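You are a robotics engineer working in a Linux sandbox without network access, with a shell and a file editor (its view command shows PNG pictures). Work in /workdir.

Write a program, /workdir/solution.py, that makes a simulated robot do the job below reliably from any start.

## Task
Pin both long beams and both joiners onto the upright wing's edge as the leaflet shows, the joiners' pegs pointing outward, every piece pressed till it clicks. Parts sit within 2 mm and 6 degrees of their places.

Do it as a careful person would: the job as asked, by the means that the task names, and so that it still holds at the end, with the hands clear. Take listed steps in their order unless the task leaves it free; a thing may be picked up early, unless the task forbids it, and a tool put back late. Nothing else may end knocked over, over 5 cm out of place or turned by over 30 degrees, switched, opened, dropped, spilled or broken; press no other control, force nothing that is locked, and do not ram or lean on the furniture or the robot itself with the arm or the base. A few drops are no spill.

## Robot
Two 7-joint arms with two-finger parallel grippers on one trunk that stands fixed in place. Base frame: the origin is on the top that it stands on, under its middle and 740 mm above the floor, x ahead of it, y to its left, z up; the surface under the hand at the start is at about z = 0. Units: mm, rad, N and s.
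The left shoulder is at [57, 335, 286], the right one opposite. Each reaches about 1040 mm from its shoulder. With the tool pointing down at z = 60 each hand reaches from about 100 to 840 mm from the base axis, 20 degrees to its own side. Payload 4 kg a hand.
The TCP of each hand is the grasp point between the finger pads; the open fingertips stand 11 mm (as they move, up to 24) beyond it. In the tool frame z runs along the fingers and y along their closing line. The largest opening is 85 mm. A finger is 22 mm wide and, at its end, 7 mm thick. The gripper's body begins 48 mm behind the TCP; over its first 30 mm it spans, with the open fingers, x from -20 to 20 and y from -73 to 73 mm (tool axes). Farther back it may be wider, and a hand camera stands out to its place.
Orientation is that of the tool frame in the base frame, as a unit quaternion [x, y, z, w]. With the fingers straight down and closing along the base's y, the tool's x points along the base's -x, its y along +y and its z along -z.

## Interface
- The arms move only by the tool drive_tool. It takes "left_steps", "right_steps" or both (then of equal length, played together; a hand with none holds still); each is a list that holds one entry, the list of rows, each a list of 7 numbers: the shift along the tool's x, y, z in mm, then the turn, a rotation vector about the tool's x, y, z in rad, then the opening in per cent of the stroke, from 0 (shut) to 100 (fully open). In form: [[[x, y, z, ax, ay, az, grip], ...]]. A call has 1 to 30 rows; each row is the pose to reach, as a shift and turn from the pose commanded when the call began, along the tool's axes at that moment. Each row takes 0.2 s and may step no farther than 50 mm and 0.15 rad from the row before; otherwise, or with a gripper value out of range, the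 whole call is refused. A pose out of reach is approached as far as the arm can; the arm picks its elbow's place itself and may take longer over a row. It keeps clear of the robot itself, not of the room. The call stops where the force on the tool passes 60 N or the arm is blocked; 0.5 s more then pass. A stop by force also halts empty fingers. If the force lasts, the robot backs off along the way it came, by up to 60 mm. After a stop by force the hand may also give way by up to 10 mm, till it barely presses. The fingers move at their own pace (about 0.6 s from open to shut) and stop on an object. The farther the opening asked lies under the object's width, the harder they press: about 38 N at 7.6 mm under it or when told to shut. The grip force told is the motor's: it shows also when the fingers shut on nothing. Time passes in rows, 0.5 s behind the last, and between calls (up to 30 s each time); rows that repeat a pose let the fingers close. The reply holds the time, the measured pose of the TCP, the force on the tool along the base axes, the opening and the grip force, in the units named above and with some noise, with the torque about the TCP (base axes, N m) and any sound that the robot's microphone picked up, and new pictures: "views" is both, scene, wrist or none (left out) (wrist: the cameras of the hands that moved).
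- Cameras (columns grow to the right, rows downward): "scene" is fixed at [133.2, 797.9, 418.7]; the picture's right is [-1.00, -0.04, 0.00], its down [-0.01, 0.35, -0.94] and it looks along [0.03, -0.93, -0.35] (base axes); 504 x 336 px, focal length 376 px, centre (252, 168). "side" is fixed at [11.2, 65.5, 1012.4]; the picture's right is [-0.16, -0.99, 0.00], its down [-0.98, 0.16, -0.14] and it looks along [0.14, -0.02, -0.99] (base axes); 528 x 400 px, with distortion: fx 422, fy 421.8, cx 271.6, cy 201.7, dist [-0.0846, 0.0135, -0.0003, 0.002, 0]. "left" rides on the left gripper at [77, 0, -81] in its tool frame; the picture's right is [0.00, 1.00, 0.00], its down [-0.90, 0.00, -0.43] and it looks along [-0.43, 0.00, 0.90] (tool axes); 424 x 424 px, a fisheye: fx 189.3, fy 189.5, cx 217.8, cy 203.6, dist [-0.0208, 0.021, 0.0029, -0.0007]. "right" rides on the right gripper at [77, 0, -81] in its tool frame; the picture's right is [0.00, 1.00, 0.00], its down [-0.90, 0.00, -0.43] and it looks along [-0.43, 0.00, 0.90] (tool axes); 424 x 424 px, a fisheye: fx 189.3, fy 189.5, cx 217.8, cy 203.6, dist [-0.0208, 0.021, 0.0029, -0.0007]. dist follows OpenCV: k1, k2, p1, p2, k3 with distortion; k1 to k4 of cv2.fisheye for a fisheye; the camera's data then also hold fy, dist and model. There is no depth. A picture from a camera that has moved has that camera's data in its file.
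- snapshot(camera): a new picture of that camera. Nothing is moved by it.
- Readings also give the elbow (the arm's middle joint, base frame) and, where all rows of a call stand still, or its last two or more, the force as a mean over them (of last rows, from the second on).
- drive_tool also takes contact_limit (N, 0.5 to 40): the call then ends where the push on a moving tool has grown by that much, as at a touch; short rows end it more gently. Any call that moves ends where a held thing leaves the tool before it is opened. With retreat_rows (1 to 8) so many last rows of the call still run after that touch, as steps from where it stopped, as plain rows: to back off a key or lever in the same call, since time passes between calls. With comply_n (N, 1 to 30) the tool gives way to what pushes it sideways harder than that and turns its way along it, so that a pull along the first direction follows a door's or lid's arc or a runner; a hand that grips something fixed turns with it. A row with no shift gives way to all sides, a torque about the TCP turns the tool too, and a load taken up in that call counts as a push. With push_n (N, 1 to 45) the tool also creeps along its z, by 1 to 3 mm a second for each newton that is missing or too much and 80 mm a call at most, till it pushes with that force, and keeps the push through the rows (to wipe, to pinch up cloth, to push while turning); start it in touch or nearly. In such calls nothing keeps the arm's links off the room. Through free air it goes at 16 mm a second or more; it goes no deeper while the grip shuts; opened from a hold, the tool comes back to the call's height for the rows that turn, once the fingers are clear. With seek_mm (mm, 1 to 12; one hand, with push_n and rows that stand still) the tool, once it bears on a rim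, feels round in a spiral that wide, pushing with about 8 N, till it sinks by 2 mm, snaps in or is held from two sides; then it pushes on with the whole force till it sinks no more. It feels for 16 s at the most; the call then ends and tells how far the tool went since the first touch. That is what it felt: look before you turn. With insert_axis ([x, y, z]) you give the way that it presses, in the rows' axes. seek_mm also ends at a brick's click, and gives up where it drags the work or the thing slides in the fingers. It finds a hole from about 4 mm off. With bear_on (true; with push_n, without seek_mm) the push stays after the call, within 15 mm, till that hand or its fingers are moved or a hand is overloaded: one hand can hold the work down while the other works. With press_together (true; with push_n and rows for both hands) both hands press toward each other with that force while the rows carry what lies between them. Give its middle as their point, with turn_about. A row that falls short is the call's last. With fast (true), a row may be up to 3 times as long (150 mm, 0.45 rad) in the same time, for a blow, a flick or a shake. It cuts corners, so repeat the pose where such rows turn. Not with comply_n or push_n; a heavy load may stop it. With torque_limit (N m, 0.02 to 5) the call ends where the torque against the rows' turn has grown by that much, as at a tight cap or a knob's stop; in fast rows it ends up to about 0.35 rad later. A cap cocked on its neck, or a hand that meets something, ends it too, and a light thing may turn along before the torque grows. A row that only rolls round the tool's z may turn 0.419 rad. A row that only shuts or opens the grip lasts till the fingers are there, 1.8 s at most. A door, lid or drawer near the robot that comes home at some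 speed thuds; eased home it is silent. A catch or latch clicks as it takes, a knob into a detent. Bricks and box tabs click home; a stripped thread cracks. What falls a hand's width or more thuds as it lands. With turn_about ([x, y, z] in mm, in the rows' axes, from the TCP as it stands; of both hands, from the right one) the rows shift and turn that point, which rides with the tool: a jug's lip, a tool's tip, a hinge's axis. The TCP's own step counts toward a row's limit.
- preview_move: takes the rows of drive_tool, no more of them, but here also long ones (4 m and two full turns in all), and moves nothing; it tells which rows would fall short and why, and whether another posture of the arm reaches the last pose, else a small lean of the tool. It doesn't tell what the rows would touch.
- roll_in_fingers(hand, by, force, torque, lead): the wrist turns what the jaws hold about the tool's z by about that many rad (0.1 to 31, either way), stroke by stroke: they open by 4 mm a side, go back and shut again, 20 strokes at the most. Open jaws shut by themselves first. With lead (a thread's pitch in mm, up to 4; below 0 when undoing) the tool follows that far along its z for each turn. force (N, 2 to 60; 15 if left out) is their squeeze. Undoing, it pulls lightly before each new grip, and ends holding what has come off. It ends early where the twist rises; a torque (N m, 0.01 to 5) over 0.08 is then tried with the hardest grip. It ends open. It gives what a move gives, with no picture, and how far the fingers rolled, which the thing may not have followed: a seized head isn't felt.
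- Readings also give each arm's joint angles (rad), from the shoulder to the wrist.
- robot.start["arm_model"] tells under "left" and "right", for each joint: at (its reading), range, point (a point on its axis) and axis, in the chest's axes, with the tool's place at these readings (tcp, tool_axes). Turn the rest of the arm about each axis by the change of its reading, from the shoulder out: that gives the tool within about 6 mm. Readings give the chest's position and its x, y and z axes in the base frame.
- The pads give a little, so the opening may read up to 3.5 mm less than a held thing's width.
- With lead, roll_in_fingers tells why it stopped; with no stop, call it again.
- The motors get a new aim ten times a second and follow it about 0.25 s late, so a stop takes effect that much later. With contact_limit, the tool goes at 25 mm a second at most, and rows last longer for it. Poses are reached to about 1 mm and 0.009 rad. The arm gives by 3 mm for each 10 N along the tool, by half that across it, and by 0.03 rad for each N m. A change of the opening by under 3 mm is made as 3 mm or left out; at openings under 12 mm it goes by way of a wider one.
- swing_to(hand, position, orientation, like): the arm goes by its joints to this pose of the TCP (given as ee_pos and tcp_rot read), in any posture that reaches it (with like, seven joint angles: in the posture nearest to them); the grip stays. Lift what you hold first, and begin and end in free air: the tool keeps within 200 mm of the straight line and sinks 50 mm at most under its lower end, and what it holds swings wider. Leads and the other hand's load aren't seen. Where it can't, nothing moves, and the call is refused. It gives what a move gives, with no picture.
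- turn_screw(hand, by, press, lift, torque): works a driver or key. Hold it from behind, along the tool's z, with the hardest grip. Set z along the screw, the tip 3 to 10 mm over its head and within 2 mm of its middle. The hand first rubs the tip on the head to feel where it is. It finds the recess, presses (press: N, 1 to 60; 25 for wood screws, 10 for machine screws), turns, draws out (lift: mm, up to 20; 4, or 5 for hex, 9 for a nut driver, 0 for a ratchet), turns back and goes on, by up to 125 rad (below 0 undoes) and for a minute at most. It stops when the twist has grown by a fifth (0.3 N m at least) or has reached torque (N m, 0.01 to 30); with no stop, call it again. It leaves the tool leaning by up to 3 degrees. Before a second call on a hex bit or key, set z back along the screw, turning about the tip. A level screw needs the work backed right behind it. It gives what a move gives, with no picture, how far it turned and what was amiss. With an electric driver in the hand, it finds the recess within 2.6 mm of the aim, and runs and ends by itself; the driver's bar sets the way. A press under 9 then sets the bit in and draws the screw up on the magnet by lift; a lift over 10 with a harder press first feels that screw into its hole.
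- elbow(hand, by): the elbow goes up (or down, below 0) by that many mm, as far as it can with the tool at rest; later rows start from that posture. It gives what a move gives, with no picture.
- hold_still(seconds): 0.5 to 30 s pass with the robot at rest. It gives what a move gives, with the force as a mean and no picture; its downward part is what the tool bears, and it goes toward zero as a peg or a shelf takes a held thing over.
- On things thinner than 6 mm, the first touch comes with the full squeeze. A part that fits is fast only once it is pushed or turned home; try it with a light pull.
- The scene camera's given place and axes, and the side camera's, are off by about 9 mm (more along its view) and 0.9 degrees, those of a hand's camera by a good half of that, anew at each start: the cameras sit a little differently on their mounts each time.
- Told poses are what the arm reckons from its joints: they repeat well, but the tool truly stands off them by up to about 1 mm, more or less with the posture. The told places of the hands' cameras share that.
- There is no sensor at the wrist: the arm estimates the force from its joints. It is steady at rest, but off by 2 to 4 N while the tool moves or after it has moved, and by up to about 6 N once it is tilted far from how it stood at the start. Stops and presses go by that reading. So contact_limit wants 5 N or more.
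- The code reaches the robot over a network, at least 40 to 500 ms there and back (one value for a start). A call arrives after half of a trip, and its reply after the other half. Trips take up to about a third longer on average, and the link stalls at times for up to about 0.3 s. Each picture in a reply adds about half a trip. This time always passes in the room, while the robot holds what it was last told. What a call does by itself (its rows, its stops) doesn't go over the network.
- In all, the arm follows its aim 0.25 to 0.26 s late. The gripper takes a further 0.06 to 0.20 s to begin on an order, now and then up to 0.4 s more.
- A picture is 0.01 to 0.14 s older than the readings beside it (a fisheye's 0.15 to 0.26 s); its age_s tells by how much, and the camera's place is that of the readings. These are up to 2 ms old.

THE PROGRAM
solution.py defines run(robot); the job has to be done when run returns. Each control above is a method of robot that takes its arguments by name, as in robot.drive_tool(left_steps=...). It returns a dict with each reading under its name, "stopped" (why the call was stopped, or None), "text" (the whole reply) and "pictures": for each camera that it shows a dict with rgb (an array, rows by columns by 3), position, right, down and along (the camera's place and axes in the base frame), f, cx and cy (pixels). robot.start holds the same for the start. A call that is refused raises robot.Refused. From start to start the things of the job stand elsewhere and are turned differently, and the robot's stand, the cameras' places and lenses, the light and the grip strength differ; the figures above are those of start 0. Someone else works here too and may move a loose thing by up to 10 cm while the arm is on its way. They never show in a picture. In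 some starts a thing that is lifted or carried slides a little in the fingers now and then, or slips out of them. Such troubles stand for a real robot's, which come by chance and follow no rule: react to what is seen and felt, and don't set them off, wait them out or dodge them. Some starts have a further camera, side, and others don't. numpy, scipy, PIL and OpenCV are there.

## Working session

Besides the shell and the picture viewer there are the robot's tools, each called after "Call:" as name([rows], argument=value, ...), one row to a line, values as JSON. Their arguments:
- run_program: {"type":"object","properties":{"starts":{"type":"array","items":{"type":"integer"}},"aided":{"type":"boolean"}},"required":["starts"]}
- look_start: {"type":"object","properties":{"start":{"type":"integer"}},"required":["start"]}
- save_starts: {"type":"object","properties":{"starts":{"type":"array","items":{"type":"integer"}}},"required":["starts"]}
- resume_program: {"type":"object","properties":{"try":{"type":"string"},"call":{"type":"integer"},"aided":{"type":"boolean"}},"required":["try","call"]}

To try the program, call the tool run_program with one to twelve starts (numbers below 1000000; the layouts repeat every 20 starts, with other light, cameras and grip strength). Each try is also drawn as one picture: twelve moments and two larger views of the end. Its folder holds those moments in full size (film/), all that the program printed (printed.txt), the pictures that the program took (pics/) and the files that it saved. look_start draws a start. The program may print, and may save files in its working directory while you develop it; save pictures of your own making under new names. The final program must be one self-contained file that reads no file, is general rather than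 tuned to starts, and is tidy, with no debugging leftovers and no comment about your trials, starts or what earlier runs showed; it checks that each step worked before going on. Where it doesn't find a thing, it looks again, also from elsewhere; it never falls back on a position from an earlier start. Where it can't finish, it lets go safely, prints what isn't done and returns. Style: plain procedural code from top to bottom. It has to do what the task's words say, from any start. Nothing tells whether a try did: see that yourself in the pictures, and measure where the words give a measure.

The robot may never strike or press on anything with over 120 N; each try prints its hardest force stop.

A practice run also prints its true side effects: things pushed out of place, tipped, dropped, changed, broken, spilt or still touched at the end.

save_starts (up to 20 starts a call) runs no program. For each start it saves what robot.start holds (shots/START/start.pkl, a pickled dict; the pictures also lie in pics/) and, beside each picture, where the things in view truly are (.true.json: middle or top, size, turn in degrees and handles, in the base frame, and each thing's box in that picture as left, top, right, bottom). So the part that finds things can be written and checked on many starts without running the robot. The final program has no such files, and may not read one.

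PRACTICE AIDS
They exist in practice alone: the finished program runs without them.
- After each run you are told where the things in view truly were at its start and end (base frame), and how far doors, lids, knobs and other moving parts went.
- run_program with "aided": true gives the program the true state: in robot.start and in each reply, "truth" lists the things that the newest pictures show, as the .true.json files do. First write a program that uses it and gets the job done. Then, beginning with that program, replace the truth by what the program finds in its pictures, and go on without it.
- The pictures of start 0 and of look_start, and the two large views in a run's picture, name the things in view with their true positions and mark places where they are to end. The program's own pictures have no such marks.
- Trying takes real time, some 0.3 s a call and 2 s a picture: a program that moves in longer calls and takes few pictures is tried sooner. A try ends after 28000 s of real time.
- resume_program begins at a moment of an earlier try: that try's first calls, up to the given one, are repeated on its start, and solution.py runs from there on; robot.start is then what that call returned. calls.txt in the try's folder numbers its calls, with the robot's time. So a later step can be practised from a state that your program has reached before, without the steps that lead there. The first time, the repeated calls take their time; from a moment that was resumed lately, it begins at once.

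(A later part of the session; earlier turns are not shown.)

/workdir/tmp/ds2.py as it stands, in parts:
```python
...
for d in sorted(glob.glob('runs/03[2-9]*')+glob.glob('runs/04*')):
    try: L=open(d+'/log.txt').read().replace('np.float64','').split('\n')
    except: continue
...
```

Call:
resume_program(try="045_start307", call=319, aided=true)

```text
start 307: the program crashed; ended at 685 s after 28 calls; force stops 0; side effects: none; picture: runs/046_start307/film.png
truly, at the start (base frame, mm): long pin middle [265.0, 322.0, 8.0], turned -25.0 degrees; long beam middle [226.0, -210.0, 16.0], turned -90.0 degrees; long beam middle [266.0, -210.0, 16.0], turned -90.0 degrees; joiner middle [190.0, -246.0, 16.0], turned -90.0 degrees; wing leaflet middle [516.0, 39.0, 133.0], turned -85.0 degrees; upright wing middle [200.0, 40.0, 58.0], turned -90.0 degrees; slotted holder middle [200.0, 40.0, 19.0], turned -90.0 degrees
truly, at the end (base frame, mm): long pin middle [314.0, 60.0, 12.0], turned 68.0 degrees; long pin middle [241.0, 78.0, 3.0], turned -177.0 degrees; short pin middle [229.0, 321.0, 8.0], turned -21.0 degrees; short pin middle [326.0, 119.0, 3.0], turned 68.0 degrees; long beam middle [226.0, -210.0, 16.0], turned -90.0 degrees; long beam middle [266.0, -210.0, 16.0], turned -90.0 degrees; joiner middle [190.0, -176.0, 16.0], turned -90.0 degrees; joiner middle [190.0, -246.0, 16.0], turned -90.0 degrees; upright wing middle [200.0, 40.0, 58.0], turned -90.0 degrees; slotted holder middle [200.0, 40.0, 19.0], turned -90.0 degrees; pin tray middle [219.0, 276.0, 10.0], turned -90.0 degrees; wing leaflet middle [516.0, 39.0, 133.0], turned -85.0 degrees; beam tray middle [230.0, -210.0, 7.0], turned -90.0 degrees
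Traceback (most recent call last):
  File "solution.py", line 1760, in run
    try: _run(p)
         ~~~~^^^
  File "solution.py", line 1722, in run
    ok = take_pin('right', 'long', np.array([241., 69, 3]))
  File "solution.py", line 1190, in take_pin
    if grip and grip_at(hand, kind, *grip):
                ~~~~~~~^^^^^^^^^^^^^^^^^^^
  File "solution.py", line 1080, in grip_at
    move(hand, p + 32 * UP, R, step=8)
    ~~~~^^^^^^^^^^^^^^^^^^^^^^^^^^^^^^
  File "solution.py", line 206, in move
    return drive(hand, path(p0, R0, p, R, step), opening, rest, **options)
  File "solution.py", line 183, in drive
    note(S['robot'].drive_tool(**{hand + '_steps': [rows]}, **options))
    ~~~~^^^^^^^^^^^^^^^^^^^^^^^^^^^^^^^^^^^^^^^^^^^^^^^^^^^^^^^^^^^^^^^
  File "solution.py", line 148, in note
    raise Trouble('a part has slipped from the fingers')
<run_path>.Trouble: a part has slipped from the fingers
```

```bash
cd /workdir; grep -v "snap \|hoR" runs/046_start307/log.txt | cut -c1-200 | sed 's/np.float64//g' | head -40
```

```text
2 drR 640 6 [331.9, 48.9, 59.5] F [0.1, -0.9, 0.4] w 12.2 q   
5 drR 643 3 [269.4, 52.7, 89.6] F [-0.5, 0.5, 0.7] w 12.2 q   
8 drR 646 3 [319.5, 18.8, 59.6] F [-0.3, 0.4, -0.1] w 12.2 q   
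pin long [241.1  69.    4.1] [ 0.    0.99 -0.11] 0.93 [([241.0, 69.0, 3.0], -179.0, 93)]
others [] []
11 drR 655 3 [334.0, 73.3, 60.1] F [-0.1, -1.2, 0.7] w 12.2 q   
14 drR 659 3 [272.6, 60.3, 89.8] F [0.0, -0.5, 0.6] w 12.2 q   
17 drR 662 3 [319.2, 19.4, 59.6] F [-0.5, -0.5, 0.4] w 12.2 q   
pin long [240.8  69.    2.9] [-0.    1.   -0.02] 0.93 [([241.0, 69.0, 3.0], -179.0, 93)]
others [] []
grip risk 12.68 side 0 pitch -10 open 30 [253.2  69.   26.2]
20 drR 673 18 [264.6, 60.2, 54.7] F [0.1, -0.3, -0.1] w 30.7 q [1.5, 0.8, 0.7, 1.8, -0.8, 1.0, 0.2]  
21 drR 675 5 [252.9, 68.7, 53.7] F [0.7, -0.5, 0.4] w 30.7 q   
22 drR 676 2 [253.4, 68.7, 42.2] F [0.0, -0.4, 0.5] w 30.7 q   
24 drR 679 3 [253.5, 69.1, 29.9] F [1.0, -0.9, 1.3] w 30.7 q  {'contact_limit': 6} 
25 drR 681 6 [253.4, 69.2, 24.9] F [-0.2, -0.7, 1.2] w 30.7 q  {'contact_limit': 6} stopped in row 6 (right hand): the force on the tool changed by as much as was asked; the commanded pose now lies on
touch True [ 0.2  0.2 -1.3]
26 drR 682 2 [252.9, 69.1, 25.0] F [-0.7, 0.0, 0.6] w 30.7 q   
27 drR 684 4 [254.3, 68.3, 27.1] F [-0.1, -1.7, 5.0] w 0.0 q   
28 drR 685 6 [252.8, 68.6, 42.1] F [0.8, -0.4, 0.4] w 0.0 q   stopped in row 3 (right hand): the held thing left the tool; the commanded pose is now the measured one
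Traceback (most recent call last):
  File "solution.py", line 1760, in run
    try: _run(p)
         ~~~~^^^
  File "solution.py", line 1722, in run
    ok = take_pin('right', 'long', np.array([241., 69, 3]))
  File "solution.py", line 1190, in take_pin
    if grip and grip_at(hand, kind, *grip):
                ~~~~~~~^^^^^^^^^^^^^^^^^^^
  File "solution.py", line 1080, in grip_at
    move(hand, p + 32 * UP, R, step=8)
    ~~~~^^^^^^^^^^^^^^^^^^^^^^^^^^^^^^
  File "solution.py", line 206, in move
    return drive(hand, path(p0, R0, p, R, step), opening, rest, **options)
  File "solution.py", line 183, in drive
    note(S['robot'].drive_tool(**{hand + '_steps': [rows]}, **options))
    ~~~~^^^^^^^^^^^^^^^^^^^^^^^^^^^^^^^^^^^^^^^^^^^^^^^^^^^^^^^^^^^^^^^
  File "solution.py", line 148, in note
    raise Trouble('a part has slipped from the fingers')
<run_path>.Trouble: a part has slipped from the fingers
```

```bash
cd /workdir; ls; cat mk.sh; wc -l src/*.py; ls runs 2>/dev/null | tail -5
```

```text
__pycache__
dv.py
ex1.py
ex10.py
ex11.py
ex12.py
ex13.py
ex14.py
ex15.py
ex16.py
ex17.py
ex18.py
ex19.py
ex2.py
ex20.py
ex21.py
ex22.py
ex23.py
ex3.py
ex4.py
ex5.py
ex6.py
ex7.py
ex8.py
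ex9.py
exl.py
kin.py
lg.sh
lib0.py
lib1.py
mk.sh
mkck.py
pics
runs
shots
solution.py
src
src_032
src_040
src_042
src_043pre
src_044
start0
t1.py
t2.py
t3.py
t4.py
t5.py
t6.py
tmp
vis.py
#!/bin/bash
# dev build: sources, an optional experiment, and the logging wrapper
cat src/p[0-8].py $1 src/dev.py > solution.py && python -m py_compile solution.py
   50 src/dev.py
   27 src/p0.py
  252 src/p1.py
  133 src/p2.py
  327 src/p3.py
  125 src/p4.py
  368 src/p5.py
   61 src/p6.py
  347 src/p7.py
   73 src/p8.py
 1763 total
045_start24
045_start25
045_start307
045_start311
046_start307
```

```bash
cd /workdir; cat src/p0.py src/p1.py src/p2.py
```

```text
"""Pins two beams and two joiners onto the upright wing's edge.

The right hand gathers the pins and passes each to the left hand, which holds it along its fingers.
The left hand sets all the parts. Everything is measured with the two hand cameras.
"""
from itertools import islice, product

import cv2
import numpy as np
from scipy.optimize import least_squares
from scipy.spatial.transform import Rotation
from scipy.special import expit

UP = np.array([0., 0., 1.])
TIP = 24.3                  # the nearly shut fingertips stand this far beyond the TCP
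HANDS = ('left', 'right')
PARK = np.array([-0.8, 0.1, 0., 1.6, 0., 1.44, 0.])     # joint angles of an arm that waits
READY = np.array([0.7, 0.2, 0., 1.6, 0., 1.34, 0.])     # and of one that is about to work
NO_LOAD = np.zeros((0, 3))

S = {}                      # the robot, its last reply, and what has been measured so far


class Trouble(Exception):
    """A step cannot be done."""


# ---------------------------------------------------------------- geometry and arm model

def unit(v):
    v = np.asarray(v, float)
    return v / np.linalg.norm(v)


def heading(degrees):
    return np.array([np.cos(np.radians(degrees)), np.sin(np.radians(degrees)), 0.])


def azimuth(v):
    return np.degrees(np.arctan2(v[1], v[0]))


def turn(w):
    return cv2.Rodrigues(np.asarray(w, float))[0]


def rotvec(R):
    return Rotation.from_matrix(R).as_rotvec()


def frame(z, x):
    z = unit(z)
    x = unit(x - z * (np.asarray(x) @ z))
    return np.column_stack([x, np.cross(z, x), z])


def facing(side, pitch=0., roll=0.):
    """The tool pointing down, its camera toward the azimuth `side`. A positive pitch raises the camera."""
    return frame(-UP, heading(side)) @ turn([0, np.radians(pitch), 0]) @ turn([np.radians(roll), 0, 0])


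def arm_model(start, hand):
    m = start['arm_model'][hand]
    C, c = np.array(start['chest axes']).T, np.array(start['chest position'])
    return dict(at=np.array(m['at']), limit=np.array(m['range']), point=np.array(m['point']) @ C.T + c,
                axis=np.array([unit(C @ a) for a in m['axis']]), tcp=C @ m['tcp'] + c,
                R=Rotation.from_matrix(C @ np.array(m['tool_axes']).T).as_matrix())


def forward(hand, q):
    """The tool's pose at these joint angles, and each joint's point and axis."""
    arm = S['arm'][hand]
    R, t, points, axes = np.eye(3), np.zeros(3), [], []
    for point, axis, angle in zip(arm['point'], arm['axis'], q - arm['at']):
        points.append(R @ point + t)
        axes.append(R @ axis)
        R = R @ turn(axis * angle)
        t = points[-1] - R @ point
    return R @ arm['tcp'] + t, R @ arm['R'], np.array(points), np.array(axes)


def inverse(hand, p, R, q, free=(0, 1, 2, 3, 4, 5, 6), rounds=15):
    """The joint angles nearest to q that reach the pose, or None."""
    q, free = np.array(q, float), list(free)
    for _ in range(rounds):
        P, Q, points, axes = forward(hand, q)
        e = np.r_[(p - P) / 300, cv2.Rodrigues(R @ Q.T)[0].ravel()]
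        if e @ e < 1e-6:
            return q
        J = np.vstack([np.cross(axes, P - points).T / 300, axes.T])[:, free]
        step = J.T @ np.linalg.solve(J @ J.T + (1e-4 + 0.02 * e @ e) * np.eye(6), e)
        q[free] += step * min(1, 0.6 / np.abs(step).max())
    return None


def room(hand, q):
    """How far the joints are from their stops, and the wrist from lying straight."""
    limit = S['arm'][hand]['limit']
    return min((q - limit[:, 0]).min(), (limit[:, 1] - q).min(), abs(q[5]) - 0.3)


def posture(hand, p, R):
    """The joint angles that reach the pose with the elbow on top, or None."""
    shoulder = S['arm'][hand]['point'][1]
    wrist = p - 309 * R[:, 2] - shoulder
    if not 250 < np.linalg.norm(wrist) < 722:
        return None
    side = np.sign(shoulder[1])
    q = np.array([side * -np.arctan2(wrist[1], wrist[0]), 0.5, 0, 1.5, 0, 1.1, 0])
    T = forward(hand, q)[1].T @ R
    q[6] = np.arctan2(T[1, 0], T[0, 0]) * np.sign(S['arm'][hand]['axis'][6] @ S['arm'][hand]['R'][:, 2])
    q = inverse(hand, p, R, q, free=(0, 1, 3, 4, 5, 6), rounds=30)
    if q is None:
        return None
    q = (q + np.pi) % (2 * np.pi) - np.pi
    return q if room(hand, q) > 0.04 and q[5] > 0 else None


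# ---------------------------------------------------------------- moving

def pose(hand):
    reply = S['reply']
    return np.array(reply[hand + '_ee_pos'], float), Rotation.from_quat(reply[hand + '_tcp_rot']).as_matrix()


def joints(hand):
    return np.array(S['reply'][hand + '_joint angles'], float)


def width(hand):
    return S['reply'][hand + '_gripper_width']


def holds(hand):
    return S['grip'][hand] == 0 and width(hand) > 1.2


def force(hand):
    return np.array(S['reply'][hand + '_wrist_force'], float)


def note(reply):
    """Keeps the robot's newest reply, and counts the clicks that it heard."""
    S['reply'] = reply
    S['clicks'] += sum(line.count('snap') for line in reply['text'].split('\n') if line.startswith('heard'))
    if 'left the tool' in (reply['stopped'] or ''):
        S['aim'] = {hand: pose(hand) for hand in HANDS}
        raise Trouble('a part has slipped from the fingers')


def begin(robot):
    S.clear()
    S.update(robot=robot, reply=robot.start, arm={h: arm_model(robot.start, h) for h in HANDS})
    S['aim'] = {h: pose(h) for h in HANDS}
    S['grip'] = {h: min(100., width(h) / 0.85) for h in HANDS}
    S['mount'] = {h: np.zeros(6) for h in HANDS}
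    S['load'] = {h: NO_LOAD for h in HANDS}
    S.update(eye={}, place={}, loose=[], seen=[], clicks=0, bumps=0, tips=0, upturned=False, attempt=0, done=[])


def path(p0, R0, p1, R1, step=45., laps=0):
    """Poses on the straight way between two poses; laps are whole extra turns about the tool's z."""
    lean = np.cross(R0[:, 2], R1[:, 2])
    lean *= np.arctan2(np.linalg.norm(lean), R0[:, 2] @ R1[:, 2]) / (np.linalg.norm(lean) + 1e-12)
    T = (turn(lean) @ R0).T @ R1
    twist = np.arctan2(T[1, 0], T[0, 0]) + 2 * np.pi * laps
    n = int(np.ceil(max(1, np.linalg.norm(p1 - p0) / step, np.hypot(np.linalg.norm(lean), twist) / 0.135)))
    return [(p0 + (p1 - p0) * t, turn(lean * t) @ R0 @ turn(UP * twist * t)) for t in np.arange(1, n + 1) / n]


def drive(hand, poses, opening=None, rest=1, **options):
    """Plays these poses with the fingers set to `opening` mm. Tells whether nothing stopped the hand."""
    if opening is not None:
        S['grip'][hand] = min(100., opening / 0.85)
    if opening:
        S['load'][hand] = NO_LOAD
    poses = poses + poses[-1:] * rest
    while poses:
        count = len(poses) if len(poses) <= 22 else 18
        part, poses = poses[:count], poses[count:]
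        p0, R0 = S['aim'][hand]
        rows = [np.r_[R0.T @ (p - p0), rotvec(R0.T @ R), S['grip'][hand]].tolist() for p, R in part]
        note(S['robot'].drive_tool(**{hand + '_steps': [rows]}, **options))
        S['aim'][hand] = part[-1]
        S['bumps'] += any(word in (S['reply']['stopped'] or '') for word in ('passed its limit', 'blocked'))
        if S['bumps'] > 2:
            S['aim'][hand], S['bumps'] = pose(hand), 0
            raise Trouble('the %s arm keeps meeting something' % hand)
        if S['reply']['stopped'] or 'short' in S['reply']['text']:
            S['aim'][hand] = pose(hand)
            return False
    return True


def retake_aim(hand):
    """In free air the tool stands where it was sent: corrects the reckoning of the commanded pose."""
    (p0, R0), (p, R) = S['aim'][hand], pose(hand)
    share = 1. if np.linalg.norm(p - p0) > 1.5 else 0.25
    S['aim'][hand] = p0 + share * (p - p0), turn(share * rotvec(R @ R0.T)) @ R0


def move(hand, p=None, R=None, opening=None, step=45., rest=1, **options):
    """A straight move."""
    p0, R0 = S['aim'][hand]
    p, R = p0 if p is None else np.asarray(p, float), R0 if R is None else R
    return drive(hand, path(p0, R0, p, R, step), opening, rest, **options)


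def shift(hand, by, **options):
    return move(hand, S['aim'][hand][0] + by, **options)


def set_fingers(hand, opening):
    return move(hand, opening=opening, rest=3)


def swing(hand, q, splits=2):
    """Goes to these joint angles, in parts if the robot finds no way at once."""
    p, R = forward(hand, q)[:2]
    try:
        note(S['robot'].swing_to(hand=hand, position=p.tolist(), like=q.tolist(),
                                 orientation=Rotation.from_matrix(R).as_quat().tolist()))
    except S['robot'].Refused:
        return splits > 0 and swing(hand, (joints(hand) + q) / 2, splits - 1) and swing(hand, q, splits - 1)
    S['aim'][hand] = pose(hand)
    return not S['reply']['stopped']


def least_room(hand, poses):
    """The least room that the joints, and the elbow over the table, keep while the tool follows these poses."""
    q, least = joints(hand), np.inf
    for p, R in poses:
        q = inverse(hand, p, R, q)
        if q is None:
            return -9.
        least = min(least, room(hand, q), (forward(hand, q)[2][3, 2] - 300) / 500)
    return least


def way(hand, p0, R0, p, R, then=()):
    """A straight move with the wrist turning the way that its joint allows: the room that it leaves, and its poses."""
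    ways = []
    for laps in (0, 1, -1):
        poses = path(p0, R0, p, R, 35., laps)
        ways.append((least_room(hand, [*poses, *then]) - 0.001 * abs(laps), poses))
        if ways[-1][0] > 0.08:
            break
    return max(ways, key=lambda way: way[0])


def travel(hand, p, R, opening=None, poses=None):
    """Goes straight through free air. Tells whether it arrived."""
    for attempt in range(3):
        arrived = drive(hand, poses if poses and not attempt else way(hand, *S['aim'][hand], p, R)[1], opening)
        here, there = pose(hand)
        if np.linalg.norm(force(hand)) > 13 and np.linalg.norm(here - S['aim'][hand][0]) > 1.5:
            move(hand, here + 8 * unit(force(hand)))        # it leans on something: backs off
            retake_aim(hand)
            break
        retake_aim(hand)
        if np.linalg.norm(here - p) < 1.5 and np.linalg.norm(rotvec(there @ R.T)) < 0.02:
            return True
        if S['reply']['stopped']:
            break
        if not arrived:
            level_elbow(hand)
    return False


def level_elbow(hand):
    """Brings an elbow that has drifted aside back on top, with the tool at rest."""
    q = posture(hand, *S['aim'][hand])
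    drop = 0. if q is None else forward(hand, q)[2][3, 2] - forward(hand, joints(hand))[2][3, 2]
    if drop > 30:
        dbg('elbow', round(drop), joints(hand).round(1))
        note(S['robot'].elbow(hand=hand, by=float(drop)))
        retake_aim(hand)


# ---------------------------------------------------------------- cameras

CAMERA = np.array([77., 0., -81.5])     # a hand's camera in its tool frame
PIXELS = np.dstack(np.meshgrid(np.arange(424), np.arange(424)))


def view_of(picture, mount):
    """A picture with its camera's place and axes, corrected by the mount's measured error."""
    R = np.column_stack([picture['right'], picture['down'], picture['along']])
    return dict(picture, R=R @ turn(mount[3:]), p=picture['position'] + R @ mount[:3])


def wait(seconds):
    note(S['robot'].hold_still(seconds=seconds))


def look(hand):
    """A picture from the hand's camera once the arm has settled, placed by the tool's own reading."""
    wait(1.)
    p, R = pose(hand)
    reply = S['robot'].snapshot(camera=hand)
    dbg_truth(reply)
    picture = dict(reply['pictures'][hand], position=p + R @ CAMERA, clear=clear_part(width(hand)), tool=(p, R))
    return view_of(picture, S['mount'][hand])


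def seen_from(view, origin, axes):
    """The view in other axes."""
    return dict(view, p=axes.T @ (view['p'] - origin), R=axes.T @ view['R'])


def project(view, P):
    d = (P - view['p']) @ view['R']
    r = np.hypot(d[..., 0], d[..., 1]) + 1e-9
    t = np.arctan2(r, d[..., 2])
    scale = t * np.polyval([*view['dist'][::-1], 1], t * t) / r
    return d[..., :2] * scale[..., None] * [view['f'], view['fy']] + [view['cx'], view['cy']]


def rays(view, pixels):
    u = (np.asarray(pixels, float) - [view['cx'], view['cy']]) / [view['f'], view['fy']]
    r = np.linalg.norm(u, axis=-1, keepdims=True) + 1e-9
    table = np.linspace(0, 1.5, 600)
    t = np.interp(r, table * np.polyval([*view['dist'][::-1], 1], table * table), table)
    return np.concatenate([u / r * np.sin(t), np.cos(t)], -1) @ view['R'].T


def on_level(view, pixels, z):
    d = rays(view, pixels)
    return view['p'] + d * (z - view['p'][2]) / np.minimum(d[..., 2:], -1e-3)


def clear_part(opening):
    """The pixels of a hand camera that show neither the lens's rim nor the own fingers."""
    col, row = PIXELS[..., 0], PIXELS[..., 1]
    return (np.hypot(col - 212, row - 212) < 198) & (row < 222 + np.maximum(0, np.abs(col - 214) - 60 - opening) * 0.5)


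def resample(view, P, image=None):
    q = project(view, P).astype(np.float32)
    return cv2.remap(view['rgb'] if image is None else image, q[..., 0], q[..., 1], cv2.INTER_CUBIC if image is None else cv2.INTER_LINEAR)


def track(first, other, corners):
    """Where the corners of the first view lie in the other one; NaN where they are lost."""
    rough = lambda pixels: first['p'] + 300 * rays(first, pixels)
    grey = lambda rgb: cv2.cvtColor(rgb, cv2.COLOR_RGB2GRAY).astype(np.float32)
    flat = lambda g: np.clip(128 + 150 * (g - cv2.GaussianBlur(g, (0, 0), 6)) / (cv2.GaussianBlur(g, (0, 0), 6) + 30), 0, 255).astype(np.uint8)
    a, b = flat(grey(first['rgb'])), flat(grey(resample(other, rough(PIXELS))))
    options = dict(winSize=(11, 11), maxLevel=2, criteria=(3, 40, 0.005))
    there, found, _ = cv2.calcOpticalFlowPyrLK(a, b, corners, None, **options)
    back, refound, _ = cv2.calcOpticalFlowPyrLK(b, a, there, None, **options)
    pixels = project(other, rough(there))
    col, row = np.clip(np.round(pixels), 0, 423).astype(int).T
    good = (found & refound).ravel().astype(bool) & (np.linalg.norm(back - corners, axis=1) < 0.2) & clear_part(85)[row, col]
    for i in np.flatnonzero(good):
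        patches = [cv2.getRectSubPix(image, (11, 11), tuple(map(float, at[i]))) for image, at in ((a, corners), (b, there))]
        good[i] = cv2.matchTemplate(*patches, cv2.TM_CCOEFF_NORMED)[0, 0] > 0.9
    pixels[~good] = np.nan
    return pixels


def fit_mount(pictures):
    """Bundle adjustment: the shift and turn of the camera on its mount that make these pictures agree."""
    views = [view_of(picture, np.zeros(6)) for picture in pictures]
    pixels, owner = [], []
    for i, first in enumerate(views):
        grey = cv2.cvtColor(first['rgb'], cv2.COLOR_RGB2GRAY)
        corners = cv2.goodFeaturesToTrack(grey, 200, 0.005, 6, mask=clear_part(85).astype(np.uint8), blockSize=5)[:, 0]
        pixels.append([np.nan * corners if other is first else track(first, other, corners) for other in views])
        owner.append(np.c_[np.full(len(corners), i), rays(first, corners) @ first['R']])
    pixels, owner = np.concatenate(pixels, 1), np.concatenate(owner)
    seen, anchor, ray = ~np.isnan(pixels[..., 0]), owner[:, 0].astype(int), owner[:, 1:]
    pixels = np.nan_to_num(pixels)

    def misses(mount, nearness):
        fitted = [view_of(picture, mount) for picture in pictures]
        p, R = (np.array([view[key] for view in fitted])[anchor] for key in 'pR')
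        points = p + np.einsum('nij,nj->ni', R, ray) * 300 / nearness[:, None]
        return np.array([project(view, points) for view in fitted]) - pixels

    mount, nearness = np.zeros(6), np.ones(len(ray))
    size = np.array([5, 5, 5, .008, .008, .008])
    for scale in np.geomspace(10, 0.3, 25):
        miss = misses(mount, nearness)
        w = seen / (1 + (miss ** 2).sum(2) / scale ** 2) ** 2
        J = np.stack([(misses(mount + d, nearness) - miss) * 1e3 for d in np.diag(size * 1e-3)], -1)
        K = (misses(mount, nearness + 1e-4) - miss) * 1e4
        KK = np.einsum('vn,vnk,vnk->n', w, K, K) + 0.1
        KJ, Km = np.einsum('vn,vnk,vnki->ni', w, K, J), np.einsum('vn,vnk,vnk->n', w, K, miss)
        A = np.einsum('vn,vnki,vnkj->ij', w, J, J) - (KJ / KK[:, None]).T @ KJ + np.eye(6)
        b = np.einsum('vn,vnki,vnk->i', w, J, miss) - KJ.T @ (Km / KK) + mount / size
        step = -np.linalg.solve(A, b)
        mount, nearness = mount + step * size, np.clip(nearness - (Km + KJ @ step) / KK, 0.03, 6)
    return mount


def calibrate(hand):
    """Measures how the hand's camera sits on its mount. Gives the views taken on the way."""
    sign = 1 if hand == 'left' else -1
    pictures = []
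    for side, pitch, roll, offset in ((-90, 0, 0, (20, -25, 0)), (-90, 20, 15, (-15, 10, 15)), (-40, 25, -15, (25, 20, 10)),
                                      (0, 0, 0, (0, 0, -10)), (0, -15, 20, (-25, -30, 0)), (40, 25, 10, (20, 35, 15)),
                                      (90, 20, -15, (-20, 15, 10)), (90, 0, 0, (25, -20, 0))):
        R = facing(sign * (side - 60), pitch, sign * roll)
        travel(hand, (np.array([245., -50, 260]) + offset) * [1, sign, 1] - R @ CAMERA, R, 85)
        pictures.append(look(hand))
    S['mount'][hand] = fit_mount(pictures)
    views = [view_of(picture, S['mount'][hand]) for picture in pictures]
    S['eye'][hand] = seen_from(views[-1], *views[-1]['tool'])['p']
    return views
```

```bash
cd /workdir; cat src/p3.py src/p4.py
```

```text
# ---------------------------------------------------------------- finding things of known shape

WING_TOP = 102.
PITCH = 8.                  # from hole to hole, and the height of a beam or joiner
WING_HOLES = [*range(0, 7), *range(11, 18)]


def darkness(rgb):
    return -np.log(rgb.mean(-1) + 25)


def blueness(rgb):
    return np.log((rgb[..., 2] + 20) / (rgb[..., 0] + 20))


def coolness(rgb):
    return -np.log(rgb[..., 0] + 25)


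def paleness(rgb):
    return 0.4 * np.log(rgb.min(-1) + 25)


def redness(rgb):
    return (rgb[..., 0] - rgb[..., 1]) / (rgb[..., 1].mean() + 30)


def greenness(rgb):
    return np.log((rgb[..., 1] + 20) / (rgb[..., 0] + 20))


def deep_red(rgb):
    return np.clip(-greenness(rgb), 0.2, 0.55)


def edginess(rgb):
    smooth = cv2.GaussianBlur(np.log(np.maximum(rgb, 0) + 25), (0, 0), 2.5)
    return np.sqrt(10 * np.linalg.norm(np.gradient(smooth, axis=(0, 1)), axis=(0, 3)))


def level_picture(views, centre, half, res):
    """The mean of the views as seen from above on the level of `centre`, the points shown, and which are seen."""
    x, y = (np.arange(-round(h / res), round(h / res) + 1) * res for h in half)
    P = centre + np.stack(np.broadcast_arrays(x[:, None], y[None], 0.), -1)
    seen = np.array([resample(view, P, view['clear'].astype(np.float32)) > 0.99 for view in views])
    total = sum(resample(view, P) * s[..., None].astype(np.float32) for view, s in zip(views, seen))
    return (total / np.maximum(seen.sum(0), 1)[..., None]).astype(np.float32), P, seen.any(0)


def match(views, shade, pattern, size, centre, reach, yaws, res):
    """Where, within `reach` of `centre` and on its level, the pattern fits best: its origin, its yaw and the correlation.

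    pattern(a, b), or each of several, gives the expected shade and its weight at a mm along and b mm across;
    `size` bounds a and b."""
    half = np.max([np.abs([heading(yaw)[:2], heading(yaw + 90)[:2]]).T @ size for yaw in yaws], 0)
    half, reach = np.ceil(half / res) * res, np.ceil(np.ones(2) * reach / res) * res
    rgb, P, seen = level_picture(views, centre, half + reach, res)
    image, seen = shade(rgb), seen.astype(np.float32)
    image = ((image - image.mean()) * seen).astype(np.float32)
    x, y = (np.arange(-round(h / res), round(h / res) + 1) * res for h in half)
    best = centre, yaws[0], -1.
    for yaw, draw in product(yaws, np.atleast_1d(pattern)):
        c, s = heading(yaw)[:2]
        value, weight = (np.float32(m) for m in draw(x[:, None] * c + y * s, y * c - x[:, None] * s))
        value = cv2.GaussianBlur(value, (0, 0), max(0.7, 0.4 / res))
        value -= (value * weight).sum() / weight.sum()
        summed = lambda picture, power: cv2.matchTemplate(picture, weight * value ** power, cv2.TM_CCORR)
        count, mean = summed(seen, 0) + 1e-3, summed(image, 0)
        spread = np.maximum(summed(image ** 2, 0) - mean ** 2 / count, 0) + count * 0.03 ** 2
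        score = (summed(image, 1) - mean * summed(seen, 1) / count) / np.sqrt(spread * (weight * value ** 2).sum())
        i, j = np.unravel_index(score.argmax(), score.shape)
        if score[i, j] > best[2]:
            best = centre + [i * res - reach[0], j * res - reach[1], 0], yaw, score[i, j]
    return best


def about(yaw, spread, step):
    return yaw + np.arange(-spread, spread + step / 2, step)


def hole_row(holes, middle, mirrored=()):
    """The pattern of a row of holes with small triangles between them, about hole number `middle`."""
    def pattern(a, b):
        k = a / PITCH + middle
        near, gap = np.round(k), np.floor(k)
        r = np.hypot((k - near) * PITCH, b)
        side = np.where((gap % 2 == 0) != np.isin(gap, mirrored), b, -b)
        triangle = (side < 3.1) & (np.abs(k - gap - 0.5) * PITCH < (side - 1) * 0.65)
        triangle &= np.isin(gap, holes) & np.isin(gap + 1, holes)
        return 0.5 * (r < 2.4) + 0.25 * (r < 3.1) + triangle, np.isin(near, holes) & (np.abs(b) < 3.5)
    return pattern


def beam_top(a, b):
    beyond = np.hypot(np.maximum(np.abs(a) - 56, 0), b) > 3.7
    return np.where(beyond, 0.4, hole_row(range(15), 7)(a, b)[0]), (np.abs(a) < 72) & (np.abs(b) < 3.5)


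BEAM_FACES = beam_top, lambda a, b: beam_top(a, -b)


def joiner_top(a, b):
    r = np.hypot(a, b)
    return (r > 2.3) & ((r < 3.8) | (a > 0) & (a < 12) & (np.abs(b) < 2.4)), (a > -6) & (a < 14.5) & (np.abs(b) < 6)


def joiner_side(a, b):
    return (np.abs(a) < 3.7) & (np.abs(b) < 4) | (a > 0) & (a < 12) & (np.abs(b) < 2.4), joiner_top(a, b)[1]


def joiner_end(a, b):
    size = np.maximum(np.abs(a), np.abs(b))
    return size < 3.9, size < 8


def peg_end(a, b):
    return (a < 0) & (np.abs(b) < 2.4), (a > -5) & (a < 3) & (np.abs(b) < 4.5)


def bar(length, breadth, margin):
    return lambda a, b: (np.hypot(np.maximum(np.abs(a) - (length - breadth) / 2, 0), b) < breadth / 2,
                         (np.abs(a) < length / 2 + margin) & (np.abs(b) < breadth / 2 + margin))


def leaflet_foot(a, b):
    return (np.abs(a) < 210) & (b > 0), (np.abs(a) < 250) & (np.abs(b) < 20)


def tray_outline(a, b):
    beyond = np.maximum(np.abs(a) - 95, np.abs(b) - 75)
    return beyond < 0, np.abs(beyond) < 7


def rack_holes(a, b):
    holes = [(-51, -24), (-17, -24), (17, -24), (51, -24), (-25, 24), (25, 24)]
    return np.min([np.hypot(a - x, b - y) for x, y in holes], 0) < 2.5, (np.abs(np.abs(b) - 24) < 4.5) & (np.abs(a) < 60)


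# ---------------------------------------------------------------- what stands on the table

def rim(length, breadth, thickness):
    """The blocks of a tray's rim, from its inner face outward."""
    t = thickness / 2
    return [block for s in (1, -1) for block in ((0, s * (breadth - 3 + t), length - 3 + 2 * t, t, 9), (s * (length - 3 + t), 0, t, breadth, 9))]


BLOCKS = {      # each block: its middle along and across the thing, half its length and breadth, its top
    'wing': [(4, 0, 116, 38, 8), (4, 0, 111.5, 23, 38), (4, 0, 92, 5, 119)],
    'pin tray': [(0, 0, 85, 60, 5), *rim(85, 60, 3), (0, 24, 62, 5, 19), (0, -24, 62, 5, 19)],
    'beam tray': [(0, 0, 95, 75, 4.5), *rim(95, 75, 3), (36, 22, 3, 36, 12), (-36, 22, 3, 36, 12), (35, -40, 7, 3, 12), (-35, -40, 7, 3, 12)]}
TRAYS = {       # the shade that shows each, its pattern, the size and the level of that
    'pin tray': (darkness, rack_holes, (61, 29), 19.), 'beam tray': (greenness, tray_outline, (102, 82), 9.)}
WALL = 670.                 # the hands stay on this side of it, in x
COLUMNS = [(57, 335, 55), (57, -335, 55), (0, 0, 50)]       # the robot's own: x, y, radius


def local(place, P):
    """Points in the axes of a thing that stands at this place: along and across."""
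    origin, yaw = place
    return (P - origin) @ heading(yaw), (P - origin) @ heading(yaw + 90)


def blocks(P, loose=True):
    """For each block of the things found so far: how far these points lie beside it, and its top."""
    for place, parts in [(S['place'][name], BLOCKS[name]) for name in BLOCKS if name in S['place']] + S['loose'] * loose:
        a, b = local(place, P)
        for a0, b0, length, breadth, top in parts:
            yield np.maximum(np.abs(a - a0) - length, np.abs(b - b0) - breadth), top


def clearance(P, loose=True):
    """How far each point is, sideways, from the nearest thing that rises above it."""
    z = P[..., 2]
    a, b = local(S['place']['leaflet'], P)
    gap = np.where(z < 0, -99, np.where(z < 280, np.maximum(np.abs(a) - 218, 0.46 * np.maximum(z, 6) - 0.87 * b - 4), 999))
    gap = np.minimum(gap, WALL - P[..., 0])
    for x, y, radius in COLUMNS:
        gap = np.minimum(gap, np.hypot(P[..., 0] - x, P[..., 1] - y) - radius)
    for beside, top in blocks(P, loose):
        gap = np.where(z < top, np.minimum(gap, beside), gap)
    return gap


def ground(P):
    """The height of what lies under these points."""
    return np.max([top * (beside < 0) for beside, top in blocks(P, False)], 0)


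def fence(P):
    """For a point within a tray, blocks that keep the fingers from reaching over its rim."""
    return [(S['place'][name], rim(*BLOCKS[name][0][2:4], 50)) for name in TRAYS
            if name in S['place'] and (np.abs(local(S['place'][name], P)) < np.array(BLOCKS[name][0][2:4]) - 3).all()]


def grain(P):
    """The yaw of the thing nearest to this point."""
    return min(S['place'].values(), key=lambda place: np.linalg.norm(place[0] - P))[1]


def in_sight(eye, P):
    """Whether nothing stands between the eye and each of these points."""
    return clearance(P[..., None, :] + np.geomspace(0.02, 1, 40)[:, None] * (eye - P)[..., None, :]).min(-1) > -0.5


def uncovered(view):
    """The view without the parts where the wing, the leaflet or the robot hide the table."""
    free = in_sight(view['p'], on_level(view, PIXELS[2::4, 2::4], 40.)).astype(np.uint8)
    return dict(view, clear=view['clear'] & (cv2.resize(cv2.erode(free, None), (424, 424)) > 0))


# ---------------------------------------------------------------- moving among them

def finger_points(opening, shut):
    """Points around the ends of the fingers and the way that they sweep as they close to `shut`."""
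    points = []
    for up, thickness in ((0, 7), (3.5, 9.2), (7, 11.5), (14, 12.5), (32, 13)):
        across = np.linspace(shut / 2, opening / 2 + thickness, 9 if up < 14 else 5)
        rim = [(x, y) for x in np.linspace(-11, 11, 9) for y in across[[0, -1]]] + [(x, y) for x in (-11, 11) for y in across[1:-1]]
        points += [(x, side * y, TIP - up) for x, y in rim for side in (1, -1)]
    return np.array(points)


def body_points(opening):
    """Points around the gripper's links, its body, the wrist and what stands out from that."""
    points = [(x, y, z) for z, half, share in ((-18, 28, 0.5), (-34, 40, 0.4), (-48, 51, 0.3), (-60, 62, 0.15), (-75, 58, 0.15))
              for x in (-19, 0, 19) for y in np.linspace(-1, 1, 11) * (half + share * opening)]
    for z, radius in ((-75, 40), (-105, 40), (-140, 42), (-180, 45), (-230, 50), (-290, 58), (-340, 58)):
        points += [radius * heading(a) + UP * z for a in range(0, 360, 20)]
    points += [CAMERA + (x, y, z) for x in (-20, 0, 20) for y in (-18, 0, 18) for z in (-25, 18)]
    points += [(x, y * half, z) for x, half, z in ((-56, 19, -78), (-56, 19, -118), (90, 45, -130)) for y in (-1, 0, 1)]
    return np.array(points, float)


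def is_free(points, p, R, margin):
    return clearance(p + points @ R.T - UP * margin).min() > margin


def hand_points(hand, opening=None):
    """The outline of a hand with what it holds."""
    opening = max(width(hand), opening or 0)
    return np.r_[finger_points(opening, 0)[::3], body_points(opening), S['load'][hand] if holds(hand) else NO_LOAD]


def go(hand, p, R, opening=None, detours=2):
    """Up, across and down to a pose, as high as the things in between make it needful. Tells whether it arrived."""
    level_elbow(hand)
    (p0, R0), points = S['aim'][hand], hand_points(hand, opening)
    for height in (0, 65, 110, 152, 190, 260, 350):
        a, b = (np.r_[at[:2], max(at[2], height)] for at in (p0, p))
        least, poses = way(hand, a, R0, b, R, [(p, R)])
        if all(is_free(points, at, axes, 5) for at, axes in [(a, R0)] + poses):
            break
    else:                   # turns the hand where there is more room, and comes in from there
        vias = sorted(p + 60 * UP + [90 * heading(a) for a in range(0, 360, 30)], key=lambda via: -clearance(via + points @ R.T).min())
        return bool(detours) and is_free(points, p, R, 5) and go(hand, vias[0], R, opening, detours - 1) and go(hand, p, R, opening, 0)
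    if detours and least < 0.02 and posture(hand, p, R) is not None:
        dbg('reseat', round(least, 2), joints(hand).round(1), posture(hand, p, R).round(1), holds(hand))
        return reseat(hand, p, R, points) and go(hand, p, R, opening, 0)
    if a[2] > p0[2] and not move(hand, a):
        return False
    return travel(hand, b, R, opening, poses) and (b[2] == p[2] or travel(hand, p, R))


def reseat(hand, p, R, points):
    """Swings toward a pose to which the straight way would end at a joint's stop or with the elbow down."""
    p0, R0 = S['aim'][hand]
    for height in (90, 150, 210):
        a, b = (np.r_[at[:2], max(at[2], height)] for at in (p0, p))
        start, goal = inverse(hand, a, R0, joints(hand)), posture(hand, b, R)
        if start is not None and goal is not None and np.abs(goal - start)[:3].max() < 1.6:
            if all(is_free(points, *forward(hand, q)[:2], 25) for q in np.linspace(start, goal, 24)):
                dbg('low swing', height)
                if move(hand, a) and swing(hand, goal, 0):
                    return True
                break
    rise(hand)
    return swing(hand, np.r_[READY[:6], posture(hand, p, R)[6]])


def rise(hand):
    """Takes the hand upright to where it is clear of everything on the table."""
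    (p, R), hub = S['aim'][hand], forward(hand, READY)[0]
    move(hand, np.r_[p[:2], max(p[2], 120)])
    for place in (p, (p + hub) / 2, hub):
        if go(hand, np.r_[place[:2], 360], facing(azimuth(R[:, 0])), detours=0):
            break


def look_at(hand, target, offset, pitch=0., side=None, opening=None):
    """A view of the target from `offset` (toward the camera's side, aside, up), with the hand turned as there is room."""
    side = azimuth(S['aim'][hand][1][:, 0]) if side is None else side
    points, tries = hand_points(hand, opening), 0
    for higher in (0, 30, 70):
        for turned in side + np.array(sorted(range(-165, 181, 15), key=abs)):
            R = facing(turned, pitch)
            eye = target + offset[0] * heading(turned) + offset[1] * heading(turned + 90) + (offset[2] + higher) * UP
            p = eye - R @ S['eye'][hand]
            if tries < 4 and is_free(points, p, R, 6) and posture(hand, p, R) is not None:
                tries += 1
                if go(hand, p, R, opening):
                    return look(hand)
    return None


def overviews(hand, first, opening=None):
    """Views from above: at the places given first, then all over the table, the nearest first."""
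    rest = [np.array([x, y, 0.]) for x, reach in ((150, 170), (330, 340)) for y in range(-reach, reach + 1, 170)]
    rest += [np.array([260., y, 0]) for y in (-420, 420)]
    for place in first + sorted(rest, key=lambda place: np.linalg.norm(place - first[0])):
        view = look_at(hand, place * [1, 1, 0], (0, 0, 230), side=azimuth(place - S['arm'][hand]['point'][1]), opening=opening)
        if view is not None:
            yield view


def step_aside(hand):
    """Takes the hand out of the other one's way."""
    if np.abs(joints(hand) - PARK).max() > 0.3:
        rise(hand)
        if not swing(hand, PARK):
            raise Trouble('the %s arm cannot get out of the way' % hand)


def call(hand):
    """Makes this the hand that works over the table."""
    step_aside(HANDS[hand == 'left'])
    if np.abs(joints(hand) - PARK).max() < 0.3 and not swing(hand, READY + [0, 0, 0, 0, 0, 0, 1.5 if hand == 'left' else -1.5]):
        raise Trouble('the %s arm cannot get to the work' % hand)


# ---------------------------------------------------------------- seeing pins

LENGTH = {'long': 24., 'short': 16., 'joiner': 16., 'beam': 119.}
THICKNESS = {'long': 4.8, 'short': 4.8, 'joiner': 7.6}
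STANDS_OUT = {'long': 11., 'short': 6.}      # of the right hand's fingers
RADIUS = 2.4
STANCES = ((5., False), (12., False), (12., True), (22., False), (22., True), (41., False))    # its height; on end or not


def pin_shade(view, distance):
    """Two pictures in one: how much each pixel stands out from the ground as a pin would, and how blue it is.

    Whatever is dark over more than a pin's breadth, or its length, counts as ground."""
    rgb = view['rgb'].astype(np.float32)
    wide, long = int(5.5 * view['f'] / distance) + 1, int(17 * view['f'] / distance) + 1
    probes = [cv2.getStructuringElement(cv2.MORPH_ELLIPSE, (2 * wide + 1, 2 * wide + 1))]
    for angle in np.arange(0, 180, 11.25):
        probes.append(np.zeros((2 * long + 1, 2 * long + 1), np.uint8))
        probes[-1][tuple(long + np.round(np.outer(heading(angle)[:2], np.arange(-long, long + 1))).astype(int))] = 1
    red = cv2.GaussianBlur(view['rgb'][..., 0], (0, 0), 0.8)
    around = np.min([cv2.morphologyEx(red, cv2.MORPH_CLOSE, probe) for probe in probes], 0) + np.float32(5)
    blue = blueness(rgb)
    return np.dstack([np.maximum(1 - (rgb[..., 0] + 5) / around, np.minimum(1.5 * blue - 0.3, 0.75)), blue])


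def spot_pins(view):
    """What may be pins lying within sight: for each its contrast, its kind and its rough place."""
    shade = pin_shade(view, view['p'][2])
    P = on_level(view, PIXELS, 5.)
    area = np.abs(np.cross(np.gradient(P, axis=0), np.gradient(P, axis=1))[..., 2])
    sight = view['clear'] & (np.linalg.norm(P - view['p'], axis=-1) < 1.45 * view['p'][2])
    spots = []
    for kind, coloured in (('long', shade[..., 1] > 0.4), ('short', shade[..., 1] <= 0.25)):
        count, labels = cv2.connectedComponents(((shade[..., 0] > 0.42) & coloured & sight).astype(np.uint8))
        for label in range(1, count):
            blob = labels == label
            if 25 < area[blob].sum() < 400:
                middle = P[blob].mean(0)
                if in_sight(view['p'], on_level(view, PIXELS[blob].mean(0), 42.)):
                    spots.append((np.percentile(shade[blob][:, 0], 75), kind, middle))
    return spots


def correlation(a, b):
    return np.mean((a - a.mean()) * (b - b.mean())) / (a.std() * b.std() + 1e-6)


def beside_axis(view, d, middle, axis):
    """For rays d from the camera: how far they pass beside the axis, where along it, and the cosine between them."""
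    normal = np.cross(d, axis)
    sine2 = (normal ** 2).sum(-1)
    offset = view['p'] - middle
    return normal @ offset / np.sqrt(sine2), (offset @ axis - (d @ offset) * (d @ axis)) / sine2, d @ axis


def fit_cylinder(views, shades, length, middle, axis, firmness):
    """Fits the outline of a pin, starting from this middle and axis, which weigh as much as `firmness` says.

    Gives the middle, the axis and the correlation with the pictures."""
    patches = []
    for view, shade in zip(views, shades):
        d = rays(view, PIXELS)
        across, along, _ = beside_axis(view, d, middle, axis)
        inside = (np.abs(across) < 6) & (np.abs(along) < length / 2 + 4) & view['clear']
        inside[inside] = in_sight(view['p'], on_level(view, PIXELS[inside], max(middle[2] + 1, 6)))
        patches.append((view, d[inside], shade[inside]))
    if sum(len(d) for _, d, _ in patches) < 100 * len(views):
        return middle, axis, 0.

    def drawn(x):
        outlines = []
        for view, d, _ in patches:
            across, along, cosine = beside_axis(view, d, middle + x[:3], unit(axis + x[3:] / 10))
            end = (length / 2 - np.abs(along)) * np.sqrt(np.maximum(1 - cosine ** 2, 0)) + np.abs(cosine) * np.sqrt(np.maximum(RADIUS ** 2 - across ** 2, 0))
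            outlines.append(expit((RADIUS - np.abs(across)) / 0.35) * expit(end / 0.35))
        return np.concatenate(outlines)

    seen = np.concatenate([shade for _, _, shade in patches])
    x = least_squares(lambda x: np.r_[drawn(x) - seen, x * firmness], np.zeros(6), loss='soft_l1', f_scale=0.25).x
    return middle + x[:3], unit(axis + x[3:] / 10), correlation(drawn(x), seen)


def pin_cover(shade, kind):
    """How much of each pixel a pin of this kind covers."""
    near_blue = cv2.dilate(shade[..., 1], cv2.getStructuringElement(cv2.MORPH_CROSS, (3, 3)))
    colour = np.minimum(shade[..., 1] + 0.2, 2 * near_blue - 0.4) if kind == 'long' else 0.7 - shade[..., 1]
    return np.clip((shade[..., 0] - 0.1) / 0.65, 0, 1) * np.clip(colour / 0.4, 0, 1)


def fit_pin(views, kind, near, stances=STANCES):
    """The pin of this kind that lies or stands near that place: its middle, its axis and how well it fits."""
    covers = [pin_cover(pin_shade(view, np.linalg.norm(view['p'] - near)), kind) for view in views]
    marked = [dict(view, rgb=np.dstack([cover] * 3)) for view, cover in zip(views, covers)]
    best = near, UP, 0.
    for z, stands in stances:
        pattern = bar(4.8 if stands else LENGTH[kind], 4.8, 3)
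        middle, yaw, _ = match(marked, lambda m: m[..., 0], pattern, (15, 6), np.r_[near[:2], z], 6 + 0.6 * z, np.arange(0, 180, 10), 0.5)
        axis = UP if stands else heading(yaw)
        for _ in range(2):
            middle, axis, score = fit_cylinder(views, covers, LENGTH[kind], middle, axis, 0.02)
        if score > best[2] + 0.03:
            best = middle, axis, score
        if score > 0.9:
            break
    return best


def collar_side(view, middle, axis):
    """By how many mm the long pin's outline bulges more on the side that the axis points to than on the other."""
    cover = np.clip(blueness(view['rgb'].astype(np.float32)) / 0.5, 0, 1)
    for _ in range(2):
        middle, axis, score = fit_cylinder([view], [cover], 24., middle, axis, 0.5)
    along, across = np.arange(-80, 81) * 0.1, np.arange(91) * 0.05
    outline = 0.
    for outward in np.array([[1], [-1]]) * unit(np.cross(axis, view['p'] - middle)):
        red = resample(view, middle + along[:, None, None] * axis + across[:, None] * outward, np.log(view['rgb'][..., 0] + np.float32(40)))
        slope = np.maximum(np.gradient(cv2.GaussianBlur(red, (0, 0), 1.5), axis=1), 0)
        edge = 36 + np.median(slope, 0)[36:66].argmax()
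        band = slope[:, edge - 10:edge + 22] ** 2 + 1e-9
        outline = outline + band @ across[:32] / band.sum(1)
    bell = lambda at, size: np.exp(-0.5 * ((along - at) / size) ** 2) / size / np.sqrt(2 * np.pi) / 10
    bulge = lambda at: max(outline @ (bell(at + d, 0.4) - bell(at + d, 1.3)) for d in (-0.6, -0.3, 0, 0.3, 0.6))
    return np.clip(bulge(4) - bulge(-4), -0.25, 0.25) * (score > 0.8)
```

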